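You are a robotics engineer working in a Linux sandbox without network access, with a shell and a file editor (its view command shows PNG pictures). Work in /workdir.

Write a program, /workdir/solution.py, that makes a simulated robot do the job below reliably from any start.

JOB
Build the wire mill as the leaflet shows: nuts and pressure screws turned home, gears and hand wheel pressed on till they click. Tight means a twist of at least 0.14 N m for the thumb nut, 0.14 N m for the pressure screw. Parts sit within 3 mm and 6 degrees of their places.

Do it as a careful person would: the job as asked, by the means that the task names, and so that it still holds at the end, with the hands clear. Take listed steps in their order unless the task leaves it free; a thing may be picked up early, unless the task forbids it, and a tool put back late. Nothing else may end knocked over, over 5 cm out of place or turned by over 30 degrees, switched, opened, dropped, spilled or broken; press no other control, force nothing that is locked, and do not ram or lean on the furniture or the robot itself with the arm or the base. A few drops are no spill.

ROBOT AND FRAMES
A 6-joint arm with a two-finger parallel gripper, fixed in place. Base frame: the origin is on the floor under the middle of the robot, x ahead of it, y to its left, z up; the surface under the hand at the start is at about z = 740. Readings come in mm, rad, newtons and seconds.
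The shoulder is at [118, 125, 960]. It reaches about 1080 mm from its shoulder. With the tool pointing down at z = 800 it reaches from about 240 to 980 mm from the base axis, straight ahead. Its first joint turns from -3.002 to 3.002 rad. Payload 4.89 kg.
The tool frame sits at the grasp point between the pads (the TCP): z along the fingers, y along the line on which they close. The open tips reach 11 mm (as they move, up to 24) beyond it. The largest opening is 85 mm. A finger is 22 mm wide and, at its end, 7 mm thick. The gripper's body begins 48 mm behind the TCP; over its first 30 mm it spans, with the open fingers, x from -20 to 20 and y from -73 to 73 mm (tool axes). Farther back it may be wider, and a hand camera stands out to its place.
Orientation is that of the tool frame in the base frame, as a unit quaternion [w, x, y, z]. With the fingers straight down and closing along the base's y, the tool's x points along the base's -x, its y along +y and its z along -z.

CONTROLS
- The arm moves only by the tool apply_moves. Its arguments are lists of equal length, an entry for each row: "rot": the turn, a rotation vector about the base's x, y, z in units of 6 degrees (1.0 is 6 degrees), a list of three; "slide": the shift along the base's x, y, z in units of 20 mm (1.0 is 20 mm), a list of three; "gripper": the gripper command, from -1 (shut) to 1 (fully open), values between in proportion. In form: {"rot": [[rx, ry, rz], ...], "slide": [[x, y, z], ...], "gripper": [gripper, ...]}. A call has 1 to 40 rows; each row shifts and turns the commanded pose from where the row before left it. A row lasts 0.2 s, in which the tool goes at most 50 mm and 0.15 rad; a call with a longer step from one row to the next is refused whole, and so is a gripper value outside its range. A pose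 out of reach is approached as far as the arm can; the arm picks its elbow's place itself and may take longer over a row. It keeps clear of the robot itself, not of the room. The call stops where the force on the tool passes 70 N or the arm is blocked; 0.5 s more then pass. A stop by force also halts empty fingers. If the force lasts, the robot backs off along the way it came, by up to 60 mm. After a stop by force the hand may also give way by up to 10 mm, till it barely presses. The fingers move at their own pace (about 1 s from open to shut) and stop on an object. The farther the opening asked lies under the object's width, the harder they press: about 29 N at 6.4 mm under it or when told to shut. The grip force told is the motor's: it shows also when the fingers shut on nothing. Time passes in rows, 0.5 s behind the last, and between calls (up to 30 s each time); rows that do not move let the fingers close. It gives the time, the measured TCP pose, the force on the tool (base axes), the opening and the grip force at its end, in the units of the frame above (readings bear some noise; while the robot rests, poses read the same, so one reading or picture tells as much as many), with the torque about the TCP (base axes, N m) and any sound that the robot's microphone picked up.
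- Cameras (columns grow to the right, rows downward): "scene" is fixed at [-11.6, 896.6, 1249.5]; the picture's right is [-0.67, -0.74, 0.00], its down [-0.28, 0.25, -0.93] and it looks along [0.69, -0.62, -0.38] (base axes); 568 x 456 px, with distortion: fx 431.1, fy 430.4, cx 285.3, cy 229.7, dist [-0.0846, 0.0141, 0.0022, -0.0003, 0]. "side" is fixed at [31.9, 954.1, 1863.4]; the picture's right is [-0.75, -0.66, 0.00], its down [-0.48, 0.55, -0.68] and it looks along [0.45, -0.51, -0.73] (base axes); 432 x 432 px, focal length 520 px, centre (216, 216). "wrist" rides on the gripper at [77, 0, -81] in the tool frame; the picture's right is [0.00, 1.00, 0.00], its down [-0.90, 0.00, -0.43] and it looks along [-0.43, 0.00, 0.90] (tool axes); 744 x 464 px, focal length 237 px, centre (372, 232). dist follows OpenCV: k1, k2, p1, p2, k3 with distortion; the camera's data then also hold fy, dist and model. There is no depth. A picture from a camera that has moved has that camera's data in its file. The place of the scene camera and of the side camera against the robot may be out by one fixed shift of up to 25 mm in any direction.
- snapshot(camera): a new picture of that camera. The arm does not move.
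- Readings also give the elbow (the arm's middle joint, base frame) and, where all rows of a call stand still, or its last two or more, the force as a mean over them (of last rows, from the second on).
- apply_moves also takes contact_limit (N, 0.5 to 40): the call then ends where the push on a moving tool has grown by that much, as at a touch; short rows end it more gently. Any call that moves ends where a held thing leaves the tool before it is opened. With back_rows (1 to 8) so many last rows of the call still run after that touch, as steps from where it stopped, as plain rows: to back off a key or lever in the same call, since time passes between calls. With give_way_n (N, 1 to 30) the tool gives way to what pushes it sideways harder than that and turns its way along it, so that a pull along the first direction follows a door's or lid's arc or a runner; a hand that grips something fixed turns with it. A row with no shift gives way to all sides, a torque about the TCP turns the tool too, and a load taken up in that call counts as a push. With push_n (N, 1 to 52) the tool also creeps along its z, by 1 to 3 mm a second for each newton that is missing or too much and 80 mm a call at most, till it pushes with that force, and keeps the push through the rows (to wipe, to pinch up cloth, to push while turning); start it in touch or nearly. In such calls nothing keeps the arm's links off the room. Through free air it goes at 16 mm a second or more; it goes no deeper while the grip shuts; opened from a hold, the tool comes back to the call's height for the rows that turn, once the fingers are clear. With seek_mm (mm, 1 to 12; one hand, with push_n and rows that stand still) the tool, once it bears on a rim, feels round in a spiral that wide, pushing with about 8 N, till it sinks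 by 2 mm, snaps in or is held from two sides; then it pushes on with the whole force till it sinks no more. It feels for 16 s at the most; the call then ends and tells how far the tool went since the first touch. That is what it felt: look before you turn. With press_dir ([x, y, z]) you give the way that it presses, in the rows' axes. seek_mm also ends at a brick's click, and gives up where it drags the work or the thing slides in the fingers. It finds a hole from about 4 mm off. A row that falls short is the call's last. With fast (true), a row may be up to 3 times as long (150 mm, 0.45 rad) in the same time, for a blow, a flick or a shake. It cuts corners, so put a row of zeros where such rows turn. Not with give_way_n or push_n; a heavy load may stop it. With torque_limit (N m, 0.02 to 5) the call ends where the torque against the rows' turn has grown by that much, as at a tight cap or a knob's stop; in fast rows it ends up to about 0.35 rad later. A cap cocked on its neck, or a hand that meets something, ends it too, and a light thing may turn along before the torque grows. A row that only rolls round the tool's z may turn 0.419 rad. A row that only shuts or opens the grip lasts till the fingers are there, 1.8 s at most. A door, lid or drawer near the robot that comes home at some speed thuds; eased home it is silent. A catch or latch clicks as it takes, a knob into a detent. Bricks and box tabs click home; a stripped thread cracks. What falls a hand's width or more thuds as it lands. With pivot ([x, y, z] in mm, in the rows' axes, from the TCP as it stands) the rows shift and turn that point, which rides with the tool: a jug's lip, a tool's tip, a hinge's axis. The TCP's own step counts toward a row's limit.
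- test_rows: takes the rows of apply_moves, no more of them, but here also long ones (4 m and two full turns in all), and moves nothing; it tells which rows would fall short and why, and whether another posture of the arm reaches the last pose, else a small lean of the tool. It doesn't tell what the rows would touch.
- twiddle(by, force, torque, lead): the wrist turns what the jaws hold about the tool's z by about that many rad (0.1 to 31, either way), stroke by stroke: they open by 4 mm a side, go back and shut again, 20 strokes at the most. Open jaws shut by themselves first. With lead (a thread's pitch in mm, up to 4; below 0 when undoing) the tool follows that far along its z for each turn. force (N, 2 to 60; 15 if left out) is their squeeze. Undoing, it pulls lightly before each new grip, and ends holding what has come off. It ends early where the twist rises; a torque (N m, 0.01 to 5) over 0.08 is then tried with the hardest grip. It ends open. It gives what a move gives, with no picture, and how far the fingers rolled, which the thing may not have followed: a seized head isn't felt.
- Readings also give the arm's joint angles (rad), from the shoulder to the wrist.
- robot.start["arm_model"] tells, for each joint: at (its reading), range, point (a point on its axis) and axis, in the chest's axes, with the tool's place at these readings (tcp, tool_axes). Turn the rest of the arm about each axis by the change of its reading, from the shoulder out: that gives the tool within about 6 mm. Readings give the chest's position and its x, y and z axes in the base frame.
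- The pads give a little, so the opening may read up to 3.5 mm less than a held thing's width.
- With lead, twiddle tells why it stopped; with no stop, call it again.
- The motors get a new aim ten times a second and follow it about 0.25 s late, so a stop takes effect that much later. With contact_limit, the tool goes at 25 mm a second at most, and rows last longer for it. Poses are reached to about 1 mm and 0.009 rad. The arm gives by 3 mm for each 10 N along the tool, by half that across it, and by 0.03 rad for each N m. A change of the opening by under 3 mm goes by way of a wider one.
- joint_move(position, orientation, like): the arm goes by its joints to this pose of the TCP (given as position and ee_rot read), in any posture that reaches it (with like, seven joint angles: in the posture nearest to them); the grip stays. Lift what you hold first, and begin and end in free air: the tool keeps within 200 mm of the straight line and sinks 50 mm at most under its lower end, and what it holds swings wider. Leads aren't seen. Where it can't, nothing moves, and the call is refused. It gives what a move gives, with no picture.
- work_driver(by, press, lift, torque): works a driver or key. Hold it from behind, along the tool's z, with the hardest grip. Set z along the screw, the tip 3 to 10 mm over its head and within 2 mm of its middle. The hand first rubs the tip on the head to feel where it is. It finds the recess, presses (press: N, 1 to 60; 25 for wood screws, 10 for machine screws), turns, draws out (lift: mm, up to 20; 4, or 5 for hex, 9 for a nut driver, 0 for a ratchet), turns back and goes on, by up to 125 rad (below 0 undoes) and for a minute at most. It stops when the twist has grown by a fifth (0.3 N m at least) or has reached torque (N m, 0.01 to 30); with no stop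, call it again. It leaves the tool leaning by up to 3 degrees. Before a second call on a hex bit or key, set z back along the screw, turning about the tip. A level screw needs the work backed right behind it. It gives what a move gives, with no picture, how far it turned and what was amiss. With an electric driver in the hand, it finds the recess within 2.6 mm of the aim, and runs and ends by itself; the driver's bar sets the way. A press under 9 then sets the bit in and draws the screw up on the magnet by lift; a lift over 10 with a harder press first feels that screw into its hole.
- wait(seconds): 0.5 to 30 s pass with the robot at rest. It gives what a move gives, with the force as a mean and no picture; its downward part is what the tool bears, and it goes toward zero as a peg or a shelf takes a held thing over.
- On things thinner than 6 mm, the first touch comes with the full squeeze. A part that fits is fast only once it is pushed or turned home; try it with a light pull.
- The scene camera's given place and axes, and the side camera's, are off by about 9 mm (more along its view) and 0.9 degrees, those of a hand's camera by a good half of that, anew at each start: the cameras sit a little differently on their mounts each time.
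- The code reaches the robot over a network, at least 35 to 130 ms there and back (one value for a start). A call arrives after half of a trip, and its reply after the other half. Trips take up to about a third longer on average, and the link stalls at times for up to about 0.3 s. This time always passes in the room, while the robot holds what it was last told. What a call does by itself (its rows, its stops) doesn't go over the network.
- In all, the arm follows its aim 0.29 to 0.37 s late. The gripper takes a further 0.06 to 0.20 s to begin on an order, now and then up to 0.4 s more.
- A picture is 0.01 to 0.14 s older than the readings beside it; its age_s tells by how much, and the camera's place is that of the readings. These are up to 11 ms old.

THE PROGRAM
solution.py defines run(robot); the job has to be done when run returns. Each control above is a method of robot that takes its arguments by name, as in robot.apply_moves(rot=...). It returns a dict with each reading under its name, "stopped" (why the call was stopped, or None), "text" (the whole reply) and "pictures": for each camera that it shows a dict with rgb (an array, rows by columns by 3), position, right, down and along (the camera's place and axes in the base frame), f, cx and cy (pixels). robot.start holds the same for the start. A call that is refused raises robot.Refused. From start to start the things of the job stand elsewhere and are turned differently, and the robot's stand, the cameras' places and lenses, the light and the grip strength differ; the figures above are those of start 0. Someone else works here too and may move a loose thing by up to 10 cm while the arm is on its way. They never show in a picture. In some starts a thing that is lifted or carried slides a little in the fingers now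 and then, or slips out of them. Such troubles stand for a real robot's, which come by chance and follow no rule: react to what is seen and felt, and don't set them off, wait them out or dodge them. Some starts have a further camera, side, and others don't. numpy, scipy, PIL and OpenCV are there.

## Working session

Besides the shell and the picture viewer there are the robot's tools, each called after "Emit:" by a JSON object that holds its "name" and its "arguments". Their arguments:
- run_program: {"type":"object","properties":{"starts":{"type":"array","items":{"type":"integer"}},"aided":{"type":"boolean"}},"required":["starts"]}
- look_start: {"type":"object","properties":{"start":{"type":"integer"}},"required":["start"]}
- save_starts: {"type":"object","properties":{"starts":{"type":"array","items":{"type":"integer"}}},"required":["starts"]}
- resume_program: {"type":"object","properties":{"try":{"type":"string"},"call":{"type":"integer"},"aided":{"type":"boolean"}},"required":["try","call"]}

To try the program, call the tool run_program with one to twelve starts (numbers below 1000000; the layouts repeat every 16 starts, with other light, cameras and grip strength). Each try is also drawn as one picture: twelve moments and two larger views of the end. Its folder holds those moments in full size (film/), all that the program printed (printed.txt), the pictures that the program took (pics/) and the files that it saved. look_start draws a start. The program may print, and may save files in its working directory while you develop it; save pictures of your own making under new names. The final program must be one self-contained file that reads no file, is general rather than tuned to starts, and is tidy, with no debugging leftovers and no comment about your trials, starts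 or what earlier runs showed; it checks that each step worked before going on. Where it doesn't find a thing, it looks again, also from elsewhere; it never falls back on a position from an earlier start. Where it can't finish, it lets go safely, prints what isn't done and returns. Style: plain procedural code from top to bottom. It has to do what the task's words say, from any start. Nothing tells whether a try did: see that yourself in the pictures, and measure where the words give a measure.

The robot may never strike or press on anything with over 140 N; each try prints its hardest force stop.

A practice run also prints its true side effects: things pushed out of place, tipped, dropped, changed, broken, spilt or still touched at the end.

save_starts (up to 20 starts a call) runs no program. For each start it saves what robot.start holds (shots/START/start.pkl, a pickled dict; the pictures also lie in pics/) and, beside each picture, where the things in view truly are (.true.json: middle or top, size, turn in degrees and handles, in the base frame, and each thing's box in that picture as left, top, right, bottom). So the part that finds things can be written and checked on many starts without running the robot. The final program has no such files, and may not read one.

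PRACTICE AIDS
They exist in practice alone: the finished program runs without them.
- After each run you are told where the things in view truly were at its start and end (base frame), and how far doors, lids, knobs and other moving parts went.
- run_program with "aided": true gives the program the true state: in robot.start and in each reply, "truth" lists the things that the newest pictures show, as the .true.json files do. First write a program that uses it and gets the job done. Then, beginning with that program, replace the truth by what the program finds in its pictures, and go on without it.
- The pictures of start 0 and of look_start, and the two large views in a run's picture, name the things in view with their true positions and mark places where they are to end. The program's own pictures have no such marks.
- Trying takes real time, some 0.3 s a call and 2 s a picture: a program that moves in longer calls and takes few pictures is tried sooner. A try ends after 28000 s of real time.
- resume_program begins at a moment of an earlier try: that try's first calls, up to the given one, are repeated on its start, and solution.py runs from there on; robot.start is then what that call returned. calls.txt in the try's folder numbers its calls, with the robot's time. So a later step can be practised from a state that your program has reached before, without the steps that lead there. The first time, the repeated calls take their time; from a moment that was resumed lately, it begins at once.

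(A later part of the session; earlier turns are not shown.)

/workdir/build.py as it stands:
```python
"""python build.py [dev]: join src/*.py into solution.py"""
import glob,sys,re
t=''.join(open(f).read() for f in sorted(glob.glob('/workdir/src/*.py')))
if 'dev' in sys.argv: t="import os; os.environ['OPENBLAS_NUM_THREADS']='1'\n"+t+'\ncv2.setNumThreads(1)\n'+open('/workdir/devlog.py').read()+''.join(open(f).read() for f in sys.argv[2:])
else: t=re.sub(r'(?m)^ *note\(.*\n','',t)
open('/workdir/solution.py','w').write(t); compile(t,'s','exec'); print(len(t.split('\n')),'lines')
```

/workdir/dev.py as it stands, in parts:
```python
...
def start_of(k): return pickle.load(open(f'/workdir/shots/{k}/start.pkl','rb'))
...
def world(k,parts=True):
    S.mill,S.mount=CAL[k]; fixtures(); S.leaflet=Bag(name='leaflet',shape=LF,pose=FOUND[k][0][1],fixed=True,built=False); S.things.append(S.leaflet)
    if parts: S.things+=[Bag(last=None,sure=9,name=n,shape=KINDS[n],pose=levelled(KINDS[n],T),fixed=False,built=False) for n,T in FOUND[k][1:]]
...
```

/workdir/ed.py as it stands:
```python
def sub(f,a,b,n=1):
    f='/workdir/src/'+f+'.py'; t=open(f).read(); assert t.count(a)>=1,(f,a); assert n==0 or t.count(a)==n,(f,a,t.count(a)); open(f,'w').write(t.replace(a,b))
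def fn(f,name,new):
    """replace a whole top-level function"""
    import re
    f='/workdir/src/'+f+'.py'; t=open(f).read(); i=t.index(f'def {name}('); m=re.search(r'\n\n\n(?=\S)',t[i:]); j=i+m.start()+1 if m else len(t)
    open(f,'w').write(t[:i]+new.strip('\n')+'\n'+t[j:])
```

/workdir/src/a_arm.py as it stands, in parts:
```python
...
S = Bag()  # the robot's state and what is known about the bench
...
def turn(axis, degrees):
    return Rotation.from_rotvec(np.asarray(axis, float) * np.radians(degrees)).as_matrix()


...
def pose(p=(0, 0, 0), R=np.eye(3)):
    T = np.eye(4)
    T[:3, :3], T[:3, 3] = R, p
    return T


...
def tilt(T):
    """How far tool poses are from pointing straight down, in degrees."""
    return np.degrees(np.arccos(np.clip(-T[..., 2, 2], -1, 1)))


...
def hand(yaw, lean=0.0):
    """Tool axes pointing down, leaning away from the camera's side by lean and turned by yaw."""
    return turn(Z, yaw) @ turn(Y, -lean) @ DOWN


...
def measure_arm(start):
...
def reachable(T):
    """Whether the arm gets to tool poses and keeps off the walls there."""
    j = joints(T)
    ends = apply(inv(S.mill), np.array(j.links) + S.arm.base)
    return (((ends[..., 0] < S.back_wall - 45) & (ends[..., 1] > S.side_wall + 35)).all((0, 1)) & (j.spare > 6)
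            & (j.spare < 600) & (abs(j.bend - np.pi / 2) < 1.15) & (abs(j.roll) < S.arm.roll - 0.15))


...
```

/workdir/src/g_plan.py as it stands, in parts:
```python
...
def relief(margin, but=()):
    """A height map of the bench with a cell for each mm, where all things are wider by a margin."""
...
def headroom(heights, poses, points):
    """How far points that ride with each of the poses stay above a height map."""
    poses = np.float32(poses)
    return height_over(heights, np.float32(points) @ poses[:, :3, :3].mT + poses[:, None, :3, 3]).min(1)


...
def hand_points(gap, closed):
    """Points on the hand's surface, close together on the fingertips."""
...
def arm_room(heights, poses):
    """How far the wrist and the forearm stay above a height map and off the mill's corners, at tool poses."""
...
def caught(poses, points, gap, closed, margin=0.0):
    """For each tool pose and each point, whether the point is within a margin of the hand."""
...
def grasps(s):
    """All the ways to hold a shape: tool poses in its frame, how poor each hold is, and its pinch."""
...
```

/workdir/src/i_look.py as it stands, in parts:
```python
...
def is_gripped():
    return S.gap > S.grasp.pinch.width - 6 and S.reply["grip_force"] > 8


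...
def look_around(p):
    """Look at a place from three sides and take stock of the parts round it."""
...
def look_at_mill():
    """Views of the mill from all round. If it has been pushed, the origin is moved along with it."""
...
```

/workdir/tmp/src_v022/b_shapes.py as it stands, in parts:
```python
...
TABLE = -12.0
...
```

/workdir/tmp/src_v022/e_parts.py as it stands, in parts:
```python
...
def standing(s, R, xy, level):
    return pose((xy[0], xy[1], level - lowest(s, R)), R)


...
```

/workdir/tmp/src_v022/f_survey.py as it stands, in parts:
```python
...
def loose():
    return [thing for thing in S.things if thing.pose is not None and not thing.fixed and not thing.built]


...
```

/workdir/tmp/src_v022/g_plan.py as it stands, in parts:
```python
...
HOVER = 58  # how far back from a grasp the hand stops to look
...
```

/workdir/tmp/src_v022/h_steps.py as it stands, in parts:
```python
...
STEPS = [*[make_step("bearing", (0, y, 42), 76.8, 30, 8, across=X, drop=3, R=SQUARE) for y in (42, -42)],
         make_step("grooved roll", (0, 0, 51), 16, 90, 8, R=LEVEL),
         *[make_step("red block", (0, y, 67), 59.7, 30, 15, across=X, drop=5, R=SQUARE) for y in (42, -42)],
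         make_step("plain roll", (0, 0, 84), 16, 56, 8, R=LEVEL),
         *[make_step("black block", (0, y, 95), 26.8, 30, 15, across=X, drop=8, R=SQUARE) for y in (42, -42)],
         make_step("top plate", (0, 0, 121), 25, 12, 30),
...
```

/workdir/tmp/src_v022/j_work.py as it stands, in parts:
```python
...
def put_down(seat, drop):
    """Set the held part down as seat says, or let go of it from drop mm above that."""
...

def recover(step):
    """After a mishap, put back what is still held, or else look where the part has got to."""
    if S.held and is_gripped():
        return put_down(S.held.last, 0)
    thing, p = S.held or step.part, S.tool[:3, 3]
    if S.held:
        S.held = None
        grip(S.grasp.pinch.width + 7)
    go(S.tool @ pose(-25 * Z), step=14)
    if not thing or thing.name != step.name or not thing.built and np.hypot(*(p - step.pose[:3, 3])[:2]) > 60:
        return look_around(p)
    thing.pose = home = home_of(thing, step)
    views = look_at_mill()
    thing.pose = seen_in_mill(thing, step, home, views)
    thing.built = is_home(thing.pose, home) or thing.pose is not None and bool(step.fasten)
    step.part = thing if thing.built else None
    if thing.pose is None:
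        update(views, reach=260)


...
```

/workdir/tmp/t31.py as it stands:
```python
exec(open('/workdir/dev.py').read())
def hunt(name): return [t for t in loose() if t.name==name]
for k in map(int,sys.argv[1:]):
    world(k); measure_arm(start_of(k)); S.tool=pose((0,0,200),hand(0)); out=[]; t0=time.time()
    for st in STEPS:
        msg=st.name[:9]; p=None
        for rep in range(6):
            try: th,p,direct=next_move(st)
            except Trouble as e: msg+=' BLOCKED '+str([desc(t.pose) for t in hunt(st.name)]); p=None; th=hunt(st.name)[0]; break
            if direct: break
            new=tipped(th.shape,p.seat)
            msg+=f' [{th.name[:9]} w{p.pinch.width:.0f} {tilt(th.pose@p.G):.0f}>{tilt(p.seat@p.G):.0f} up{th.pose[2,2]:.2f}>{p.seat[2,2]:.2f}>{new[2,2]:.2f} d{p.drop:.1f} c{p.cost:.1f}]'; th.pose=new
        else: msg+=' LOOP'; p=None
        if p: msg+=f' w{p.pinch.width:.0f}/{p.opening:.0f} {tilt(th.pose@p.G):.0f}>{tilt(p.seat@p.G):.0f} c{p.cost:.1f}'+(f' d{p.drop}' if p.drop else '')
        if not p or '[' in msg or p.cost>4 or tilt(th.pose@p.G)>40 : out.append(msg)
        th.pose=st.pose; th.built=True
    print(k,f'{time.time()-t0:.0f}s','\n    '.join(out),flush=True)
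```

```bash
cd /workdir && for d in runs/0{14,15,16,17,18,19,20}_start{12,28,44,60}; do [ -f $d/log.txt ] && { echo == $d; awk '/STEP 1 /,/STEP 2 /' $d/log.txt | grep -E "plan|gripped|TROUBLE|bumped|inhand" | cut -c1-190 | head -14; }; done; sed -n 1,88p src/e_parts.py
```

```text
== runs/015_start12
 102.2 #48 p18 plan bearing False 39.60 54.60 7.51 0.00 28.07 15.50 <[126.7,239.9,1.1] z[0.3,-0.19,0.94] x[0.51,0.86,0.01]>
 111.6 #54 p19 gripped bearing 39.60 40.30 [0.44,-0.01,-0.02]
 116.3 #57 p20 inhand bearing [0.69,0.67,0.68,0.45] [[-0.37,-0.05,-0.13,-0.09,0.14,-0.31] [-0.71,-0.03,0.34,-0.05,0.15,-0.19] [-0.7,-0.03,0.31,0.05,0.06,-0.23] [-0.8,-0.0,1.1,0.1,10.9,-0.2]]
 122.4 #61 p20 plan bearing True 22.60 37.60 1.49 2.50 0.00 0.00 <[-124.4,-11.4,8.4] z[0.0,0.0,1.0] x[0.5,0.87,-0.0]>
 130.6 #67 p21 gripped bearing 22.60 23.00 [0.41,0.28,-0.43]
 134.5 #70 p22 inhand bearing [0.76,0.76,0.57,0.44] [[0.07,-0.13,0.65,-0.21,-0.52,0.07] [-0.2,-0.1,1.0,-0.2,-0.7,0.1] [0.3,-0.1,0.5,-0.0,15.2,0.0] [-9.0,-0.1,-2.2,-0.1,-17.8,0.1]] <[0.6,-42.
== runs/017_start28
 104.9 #50 p18 plan bearing False 33.60 40.60 5.10 0.00 41.90 15.50 <[126.5,239.7,1.8] z[0.28,-0.18,0.94] x[0.51,0.86,0.01]>
 116.9 #57 p19 TROUBLE the arm did not get through: stopped in row 1: the arm was blocked (forearm on something outside); the commanded pose is now the measured one
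 127.2 #64 p22 plan bearing False 39.60 54.60 7.04 0.00 28.17 15.50 <[126.6,238.7,1.8] z[0.29,-0.17,0.94] x[0.5,0.86,0.01]>
 136.5 #69 p23 gripped bearing 39.60 40.30 [0.45,0.41,-0.07]
 141.4 #72 p24 inhand bearing [0.58,0.58,0.41,0.56,0.58] [0.51,0.18,-0.41,0.03,0.67,0.38] True <[-119.3,-10.7,34.5] z[0.36,0.12,0.92] x[0.44,0.85,-0.28]>
 147.6 #76 p24 plan bearing True 22.60 37.60 1.49 2.50 0.00 0.00 <[-124.4,-11.4,8.4] z[0.0,0.0,1.0] x[0.5,0.87,-0.0]>
 156.1 #82 p25 gripped bearing 22.60 22.70 [0.53,-0.04,-0.01]
 160.2 #85 p26 inhand bearing [0.69,0.69,0.44,0.43,0.69] [0.48,0.11,-0.17,-0.09,-0.49,-0.04] True <[0.5,-42.0,148.8] z[-0.01,-0.0,1.0] x[0.0,1.0,0.0]>
== runs/018_start44
 104.5 #49 p18 plan bearing False 39.60 54.60 7.34 0.00 28.00 15.50 <[126.7,240.1,1.7] z[0.28,-0.18,0.94] x[0.52,0.85,0.0]>
 114.9 #54 p19 gripped bearing 39.60 40.60 [-0.28,-0.29,0.11]
 119.7 #57 p20 inhand bearing [0.59,0.58,0.58,0.41,0.59] [0.5,0.2,-0.3,0.0,0.7,1.3] True <[-118.1,-10.4,35.6] z[0.36,0.12,0.92] x[0.43,0.86,-0.28]>
 126.1 #61 p20 plan bearing True 22.60 37.60 1.48 2.50 0.00 0.00 <[-124.4,-11.4,8.4] z[0.0,0.0,1.0] x[0.5,0.87,-0.0]>
 133.9 #66 p21 gripped bearing 22.60 22.70 [-0.3,0.44,0.07]
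 138.0 #69 p22 inhand bearing [0.72,0.71,0.47,0.35,0.71] [0.22,-0.16,0.16,0.06,-0.73,0.27] True <[0.2,-41.6,149.2] z[-0.02,0.0,1.0] x[-0.0,1.0,-0.0]>
== runs/019_start60
 107.6 #48 p18 plan bearing False 39.60 54.60 7.80 0.00 27.66 15.50 <[127.0,239.8,1.1] z[0.29,-0.18,0.94] x[0.52,0.85,-0.0]>
 122.2 #56 p19 gripped bearing 39.60 40.50 [-0.35,0.26,-0.77]
 127.1 #59 p20 inhand bearing [0.79,0.8,0.65,0.8,0.76] [0.25,0.16,0.06,-0.11,0.19,0.3] True <[-119.2,-10.3,34.8] z[0.37,-0.07,0.93] x[0.81,0.51,-0.29]>
 133.6 #63 p20 plan bearing True 22.60 37.60 1.48 2.50 0.00 0.00 <[-124.5,-9.0,8.4] z[0.0,-0.0,1.0] x[0.87,0.5,-0.0]>
 142.8 #69 p21 gripped bearing 22.60 22.90 [0.26,0.05,-0.27]
 147.3 #72 p22 inhand bearing [0.74,0.75,0.43,0.75,0.75] [0.54,0.07,-0.83,-0.12,-0.16,-0.05] True <[-0.5,-42.5,148.6] z[-0.01,-0.0,1.0] x[0.0,1.0,0.0]>


# ---------------------------------------------------------------- the parts and how they may lie

COLOURS = ["gold", "red", "blue", "dark", "pale"]


def distinct(s, rotations, degrees):
    """Those of the rotations that make the shape look different from each other."""
    kept = np.zeros((0, 3, 3))
    for R in rotations:
        same = R @ np.array(s.twins)
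        close = kept[:, :, 2] @ same[:, :, 2].T if s.round else (np.einsum("aij,bij->ab", kept, same) - 1) / 2
        if not (close > np.cos(np.radians(degrees))).any():
            kept = np.concatenate([kept, R[None]])
    return kept


def downhill(s, up):
    """Of the directions near up in a shape, the one that brings its mass lowest when it points up."""
    near = np.array([up, *[swing(Z, up) @ turn(Z, a) @ turn(X, 5) @ Z for a in range(0, 360, 30)]])
    return near[(((s.mass - s.hull) @ near.T).max(0) + 0.02 * (np.arange(13) > 0)).argmin()]


def rests(s):
    """The directions in a shape that point up when it lies still on a level surface."""
    ups = unit(-np.unique(ConvexHull(s.hull).equations[:, :3].round(4), axis=0))
    return np.array([up for up in ups if (downhill(s, up) == up).all()])


def pinch(width, us, vs, azimuths=(0,), spin=1, cost=0):
    """Ways to close the fingers across a part's z: the pads touch at the places (u, v), with v along z."""
    return Bag(width=width, patch=np.array(list(product(us, vs)), float), spin=spin, cost=cost,
               frames=[turn(Z, a - 90) for a in azimuths])


def across(radius, z0, z1):
    return pinch(2 * radius, [0], np.linspace(z0, z1, 9), range(0, 180, 30), 8)


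def end_on(width, us, vs):
    """The way to close the fingers along a part's z: the pads touch at the places (x, y)."""
    return Bag(**vars(pinch(width, us, vs)) | {"frames": [turn(X, -90)]})


def block_pinches(height):
    zs = np.linspace(1 - height / 2, height / 2 - 1, 7)
    return [pinch(22.6, (-15, -12, -9, 9, 12, 15), zs), pinch(33.6, (-10, 10), zs, [90]),
            end_on(height, range(-10, 11, 4), (-12, -9, 9, 12)), pinch(39.6, (-5, 0, 5), zs, (48, 68, 112, 132), 8, 4)]


def kind(s, colour, twins, pinches, round=False, flip=None):
    """A sort of part. Turned over about the height flip, it looks almost the same."""
    finish(s, colour=COLOURS.index(colour), round=round, twins=[HALF_TURNS[i] for i in twins], pinches=pinches,
           enough=0.25 if s.outer else 0.3, flips=[] if flip is None else [pose(2 * flip * Z, turn(X, 180))],
           mass=np.average([c.mean(0) for c in s.solids], axis=0, weights=[ConvexHull(c).volume for c in s.solids]))
    s.doubted, s.turns = [], []
    s.rests, s.likeness = rests(s), np.where(np.arange(5) == s.colour, 1, 0.4) / 255
    s.flat = distinct(s, [turn(Z, yaw) @ swing(up, Z) for up in s.rests for yaw in range(0, 360, 10)], 7)
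    return s


def roll_kind(seats):
    return kind(roll_shape(seats), "pale", [0], [across(16, *zs) for zs in ((-20, 20), (2, 28), (-28, -2))], True, 0)


def gear_kind(colour):
    return kind(gear_shape(), colour, [0, 2], [across(16, -7, 7), end_on(14, (-12, -7, 7, 12), (-7, 0, 7))], True)


KINDS = {"bearing": kind(block_shape(16.8, [1]), "gold", [0, 1], block_pinches(16.8), flip=0),
         "red block": kind(block_shape(32.5, [1, -1]), "red", [0, 1, 2, 3], block_pinches(32.5)),
         "black block": kind(block_shape(22.8, [-1]), "dark", [0, 1], block_pinches(22.8), flip=0),
         "top plate": kind(plate_shape(), "blue", [0, 1],
                           [across(8, 0, 21), pinch(57.8, range(-20, 21, 4), (-9, -5, -1))]),
         "pinion": kind(pinion_shape(), "gold", [0, 1],
                        [pinch(17, [0], np.linspace(-8, 19, 9), [90], 8), across(15, -18, -9),
                         pinch(56, (-3, 0, 3), (10, 13, 16))]),
         "thumb nut": kind(nut_shape(), "gold", [0],
                           [across(11, -2.6, 6.8), end_on(13.6, (-5, 5), (-4, 0, 4))], True, flip=2.1),
         "pressure screw": kind(screw_shape(), "pale", [0], [across(25, -5, 5)], True, flip=-0.1),
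         "grooved roll": roll_kind([(5.4, 72.9), (3.8, 90)]),
         "plain roll": roll_kind([(5.4, 69)]),
         "white gear": gear_kind("pale"),
         "black gear": gear_kind("dark"),
         "hand wheel": kind(wheel_shape(), "dark", [0], [across(36, -4, 4)])}
```

```bash
cd /workdir && sed -n 50,66p runs/022_start76/calls.txt; cat > tmp/t73.py <<'E'
exec(open('/workdir/dev.py').read())
def hunt(name): return [t for t in loose() if t.name==name]
world(12); st=start_of(12); measure_arm(st); S.asked=40
S.tool=pose((0,0,200),hand(0))
b=hunt('bearing'); b.sort(key=lambda t:t.pose[0,3]); b[0].pose=STEPS[0].pose; b[0].built=True; th=b[1]; s=th.shape
S.things=[t for t in S.things if t.name not in('top plate',)]
G,cost,pin=grasps(s)
for yaw in range(-167,-167+180,20):
    th.pose=standing(s,turn(Z,yaw),(130,246),TABLE); T=np.float32(th.pose)@G; H=relief(1,(th,))
    i=np.flatnonzero((tilt(T)<70)&(abs(T[:,2,1])<0.7)); i=i[reachable(T[i])&reachable(T[i]@pose(-HOVER*Z))]
    out=[]
    for k,way in enumerate(s.pinches):
        l=i[pin[i]==k]
        if not len(l): continue
        a=arm_room(H,T[l]); h=headroom(H,T[l],hand_points(round(way.width+7),way.width)); ok=h>1.4
        c=~caught(G[l],s.hull,way.width+6,way.width+1).any(1)
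        msg=f'w{way.width:.0f}: n{len(l)} arm{(a>4).sum()} hand{ok.sum()} self{(ok&c).sum()}'
        if (ok&c).any(): j=np.flatnonzero(ok&c)[a[ok&c].argmax()]; msg+=f' best room {a[j]:.0f} tilt {tilt(T[l[j]]):.0f} z{T[l[j],:3,2].round(2)}'
        if (a>4).any(): j=np.flatnonzero(a>4)[h[a>4].argmax()]; msg+=f' | best hand {h[j]:.0f} tilt {tilt(T[l[j]]):.0f} z{T[l[j],:3,2].round(2)}'
        out.append(msg)
    print(yaw,*out,sep='\n    ')
E
python tmp/t73.py
```

```text
50 112.5 s snapshot
51 114.2 s apply_moves
52 116.0 s apply_moves
53 118.0 s apply_moves
54 120.1 s apply_moves
55 121.4 s apply_moves
56 122.6 s apply_moves
57 128.0 s apply_moves
58 128.1 s snapshot
59 130.6 s apply_moves
60 130.7 s snapshot
61 132.8 s apply_moves
62 132.8 s snapshot
63 154.8 s apply_moves
64 154.8 s snapshot
65 156.6 s apply_moves
66 158.3 s apply_moves
-167
    w34: n976 arm0 hand57 self57 best room -18 tilt 38 z[ 0.59  0.14 -0.79]
    w40: n1999 arm0 hand11 self11 best room -23 tilt 38 z[ 0.5   0.35 -0.79]
-147
    w34: n765 arm0 hand4 self4 best room -23 tilt 38 z[ 0.51  0.33 -0.79]
    w40: n2999 arm0 hand69 self69 best room -17 tilt 38 z[ 0.6   0.12 -0.79]
-127
    w34: n1353 arm0 hand0 self0
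    w40: n2444 arm0 hand79 self79 best room -17 tilt 38 z[ 0.6   0.12 -0.79]
-107
    w34: n1084 arm0 hand0 self0
    w40: n1887 arm0 hand10 self10 best room -29 tilt 38 z[ 0.52  0.31 -0.79]
-87
    w23: n314 arm0 hand57 self57 best room -15 tilt 45 z[ 0.71  0.04 -0.71]
    w40: n2255 arm0 hand0 self0
-67
    w23: n755 arm0 hand17 self17 best room -28 tilt 38 z[ 0.56  0.24 -0.79]
    w40: n1086 arm0 hand0 self0
-47
    w23: n800 arm0 hand18 self18 best room -1 tilt 30 z[ 0.37  0.34 -0.87]
-27
    w23: n1464 arm0 hand6 self6 best room -42 tilt 45 z[ 0.32  0.63 -0.71]
    w40: n852 arm0 hand48 self48 best room -22 tilt 38 z[ 0.59  0.16 -0.79]
-7
    w23: n172 arm0 hand7 self7 best room -33 tilt 52 z[ 0.1   0.79 -0.61]
    w40: n1578 arm0 hand59 self59 best room -22 tilt 38 z[ 0.59  0.16 -0.79]
```

```bash
cd /workdir && cat > tmp/e1.py <<'E'
from ed import *
sub('j_work','''def recover(step):
    """After a mishap, put back what is still held, or else look where the part has got to."""
    if S.held and is_gripped():
        return put_down(S.held.last, 0)
''','''def recover(step, why):
    """After a mishap, put back what is still held, and look where the part and the mill have got to."""
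    if S.held and is_gripped():
        put_down(S.held.last, 0)
        return look_at_mill()
''')
sub('j_work','''> 60:
        return look_around(p)
''','''> 60:
        if "get through" in why:
            look_at_mill()
        return look_around(p)
''')
sub('j_work','recover(step)\n','recover(step, troubles[-1])\n')
E
PYTHONPATH=. python tmp/e1.py; cat devlog.py; cat tmp/keep.py; cat tmp/drop.py; (python tmp/t31.py 0 1 2 3 4 5 6 7 > tmp/a1.txt & python tmp/t31.py 9 10 11 12 13 14 15 > tmp/a2.txt; wait); cat tmp/a1.txt tmp/a2.txt | grep -v "^    black gea w32/50 38>38" | cut -c1-210
```

```text
"""dev only: logging wrapper appended to the built solution"""
import time as _t, pickle as _p, traceback as _tb, os as _os
CAP=2200
_log=open('log.txt','w',buffering=1); _D=Bag(n=0,pic=0,t0=_t.time(),time=0,truth=None)
def _f(a):
    if isinstance(a,np.ndarray) and a.shape==(4,4): return f'<{_f(a[:3,3])} z{np.round(a[:3,2],2).tolist()} x{np.round(a[:3,0],2).tolist()}>'.replace(', ',',')
    if isinstance(a,np.ndarray): return str(np.round(a.astype(float),2 if abs(a).max()<1.01 else 1).tolist()).replace(', ',',') if a.size else '[]'
    if isinstance(a,(float,np.floating)): return f'{a:.2f}'
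    if isinstance(a,(list,tuple)): return '['+' '.join(map(_f,a))+']'
    return str(a).replace('\n',' | ')
def note(*a):
    _log.write(f'{_D.time:6.1f} #{_D.n} p{_D.pic} '+' '.join(map(_f,a))+'\n')
    if a[0]=='STEP':
        _log.write(f'   cpu {_t.process_time():.0f} real {_t.time()-_D.t0:.0f}\n')
        _p.dump(dict(mill=S.mill,mount=S.mount,call=_D.n,things=[(t.name,t.pose,t.built) for t in S.things]),open(f'state{a[1]}.pkl','wb'))
    if a[0] in('confirm','inhand','seated') and _D.truth:
        T=a[-1] if a[0]!='seated' else STEPS[0].pose; s=KINDS[a[1]]; c=apply(T,(s.hull.min(0)+s.hull.max(0))/2)
        th=[(apply(inv(S.mill),t['centre']),t) for t in _D.truth if t['name'].split()[-1]==a[1].split()[-1] and (a[1].split()[-1] not in('block','gear','roll') or t['name'].split()[0]==a[1].split()[0])]
        if a[0]=='seated': _log.write('      true '+' '.join(f"{_f(p)} tilt {t['tilt']}" for p,t in th if np.hypot(*p[:2])<110)+'\n')
        elif th: p,t=min(th,key=lambda e:np.linalg.norm(e[0]-c)); _log.write(f"      err {_f(c-p)} tilt {t['tilt']}\n")
class _Robot:
    def __init__(s,r): s.r=r; s.start=r.start; s.Refused=r.Refused; s.calls=open('replies.txt','w',buffering=1)
    def __getattr__(s,name):
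        def call(**k):
            if _D.time>CAP: raise SystemError('time cap')
            r=getattr(s.r,name)(**k); _D.n+=1; _D.time=r.get('time_s',_D.time)
            if 'truth' in r: _D.truth=r['truth']['things'] if isinstance(r['truth'],dict) else r['truth']
            if name=='snapshot':
                _D.pic+=1; _p.dump(dict(mill=S.mill,mount=S.mount,tool=S.tool,gap=S.gap,held=S.held and S.held.name,hold=getattr(S,'hold',None),truth=_D.truth,things=[(t.name,t.pose,t.built) for t in S.things]),open(f'st/p{_D.pic}.pkl','wb'))
            else:
                x=[l for l in r['text'].split('\n') if l.split(':')[0] not in('time_s','position','ee_rot','contact_force','ft_torque','finger_gap','grip_force','joint angles','elbow','chest position','chest axes',"joints allow a turn about the tool's z of")]
                s.calls.write(f"#{_D.n} {_D.time:.1f} {name} {len(k.get('rot',[]))} { {a:(np.round(b,2).tolist()) for a,b in k.items() if a not in('rot','slide','gripper')} or ''} p{_f(apply(inv(S.mill),r['position']))} F{_f(S.mill[:3,:3].T@r['contact_force'])} T{_f(S.mill[:3,:3].T@r['ft_torque'])} gap {r['finger_gap']} {r['grip_force']} {' | '.join(x)[:330]}\n")
            return r
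        return call
_run=run
def run(robot):
    _os.makedirs('st',exist_ok=True)
    try: _run(_Robot(robot))
    except Exception: _log.write(_tb.format_exc()); print(_tb.format_exc()[-300:])
    note('END',f'cpu {_t.process_time():.0f} real {_t.time()-_D.t0:.0f}')

_carry=carry_out
def carry_out(step):
    try: _carry(step)
    except Trouble as e:
        note('FAILED',str(e)); print('F',step.name)
        if S.held or not step.fasten: raise

_rng=np.random.default_rng(); _go=go; _dropped=set()
_P={'pressure screw':.6,'pinion':.6,'hand wheel':.5,'white gear':.4,'black gear':.4,'thumb nut':.3,'top plate':.3,'grooved roll':.3,'plain roll':.3}
def go(*goals, step=42.0, degrees=7.5):
    if S.held and step==48 and id(S.held) not in _dropped:
        _dropped.add(id(S.held))
        if _rng.random()<_P.get(S.held.name,.15):
            path=rows_to(goals,step,degrees); k=int(_rng.integers(1,max(2,len(path)-3)))
            follow(path[:k+4],[S.asked]*k+[min(85,S.gap+12)]*len(path[k:k+4]))
            note('DROP',S.held.name,k,len(path),path[min(k+1,len(path)-1)])
            raise Trouble(f"the {S.held.name} slipped out of the fingers")
    _go(*goals,step=step,degrees=degrees)
0 48s bearing [bearing w23 11>23 up0.84>1.00>1.00 d0.0 c2.1] w23/38 0>0 c1.5 d2.5
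    thumb nut [thumb nut w22 38>31 up0.00>0.93>1.00 d0.9 c2.7] w22/37 0>0 c1.2
1 38s black gea w32/50 38>38 c4.1 d10.0
2 42s black gea w32/50 38>38 c4.2 d10.0
3 39s black gea w32/50 38>38 c4.1 d10.0
4 38s bearing [bearing w34 28>0 up0.88>1.00>1.00 d0.0 c3.6] w23/38 0>0 c1.4 d2.5
    red block [red block w34 30>38 up0.00>0.93>1.00 d0.0 c2.0] w23/38 0>0 c1.6 d2.5
    pinion [pinion w30 30>53 up-0.22>0.93>1.00 d2.4 c4.9] w56/74 0>0 c1.6
5 34s bearing [bearing w34 0>0 up1.00>1.00>1.00 d0.0 c1.1] w23/38 0>0 c1.5 d2.5
    red block [red block w34 30>38 up0.00>-0.93>-1.00 d0.0 c2.0] w23/38 0>0 c1.5 d2.5
    black blo [black blo w23 14>16 up0.92>0.93>1.00 d0.0 c1.1] w23/38 0>0 c1.5 d7.5
6 29s red block [red block w34 30>38 up-0.00>-0.93>-1.00 d0.0 c2.2] w23/38 0>0 c1.5 d2.5
    black blo [black blo w34 38>31 up-0.00>0.93>1.00 d0.0 c2.5] w23/38 0>0 c1.5 d7.5
7 53s bearing [bearing w23 24>23 up0.92>0.93>1.00 d0.0 c2.5] w23/38 0>0 c1.5 d2.5
    bearing [bearing w34 0>0 up1.00>1.00>1.00 d0.0 c1.0] w23/38 0>0 c1.5 d2.5
    thumb nut [thumb nut w22 38>31 up-0.00>0.93>1.00 d0.0 c3.2] w22/37 0>0 c1.2
    black gea [pressure  w50 7>8 up1.00>1.00>1.00 d0.0 c1.0] w32/50 38>38 c4.1 d10.0
9 84s red block [red block w23 23>46 up-0.00>0.93>1.00 d0.0 c1.3] w23/38 0>0 c1.5 d2.5
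    thumb nut [thumb nut w22 0>0 up-0.00>0.00>0.00 d0.0 c1.8] [thumb nut w22 30>38 up0.00>0.93>1.00 d0.8 c2.4] w22/37 0>0 c1.2
    hand whee [pressure  w50 0>0 up1.00>1.00>1.00 d0.0 c0.9] w72/85 7>7 c1.6
    pinion [pinion w30 3>2 up-0.21>-0.22>-0.22 d0.0 c1.8] [pinion w56 43>38 up-0.22>0.93>1.00 d0.0 c3.6] w56/74 0>0 c1.6
10 49s bearing [bearing w34 30>38 up0.00>0.93>1.00 d0.0 c2.4] w23/38 0>0 c1.4 d2.5
    thumb nut [thumb nut w22 30>38 up0.00>0.93>1.00 d0.8 c2.4] w22/37 0>0 c1.2
11 59s bearing w23/30 37>0 c4.5
    bearing [bearing w23 15>15 up1.00>1.00>1.00 d0.0 c1.7] w23/38 0>0 c1.5 d2.5
    grooved r [pressure  w50 0>0 up1.00>1.00>1.00 d0.0 c1.0] w32/47 0>0 c1.2
12 141s bearing w23/30 36>0 c4.6
    bearing [bearing w40 27>16 up0.94>0.93>1.00 d0.0 c7.8] w23/38 0>0 c1.5 d2.5
    white gea [pressure  w50 0>0 up1.00>1.00>1.00 d0.0 c0.9] w32/50 0>0 c3.1 d5.0
    black gea [pressure  w50 0>0 up1.00>1.00>1.00 d0.0 c1.0] w32/50 38>38 c4.1 d10.0
13 28s black gea w32/50 38>38 c4.1 d10.0
14 35s bearing [bearing w34 0>0 up1.00>1.00>1.00 d0.0 c1.0] w23/38 0>0 c1.5 d2.5
15 31s bearing [bearing w34 0>0 up1.00>1.00>1.00 d0.0 c2.9] w23/38 0>0 c1.4 d2.5
    red block [red block w32 30>30 up-0.00>0.00>0.00 d0.0 c2.7] [red block w34 22>46 up0.00>0.93>1.00 d0.0 c1.9] w23/38 0>0 c1.5 d2.5
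    pinion [pinion w30 30>53 up-0.20>0.93>1.00 d4.0 c5.1] w56/74 0>0 c1.6
```

```bash
cd /workdir && cp -r src tmp/src_v024 && python build.py dev tmp/keep.py && python -c "import ast;ast.parse(open('solution.py').read())"
```

```text
2173 lines
```

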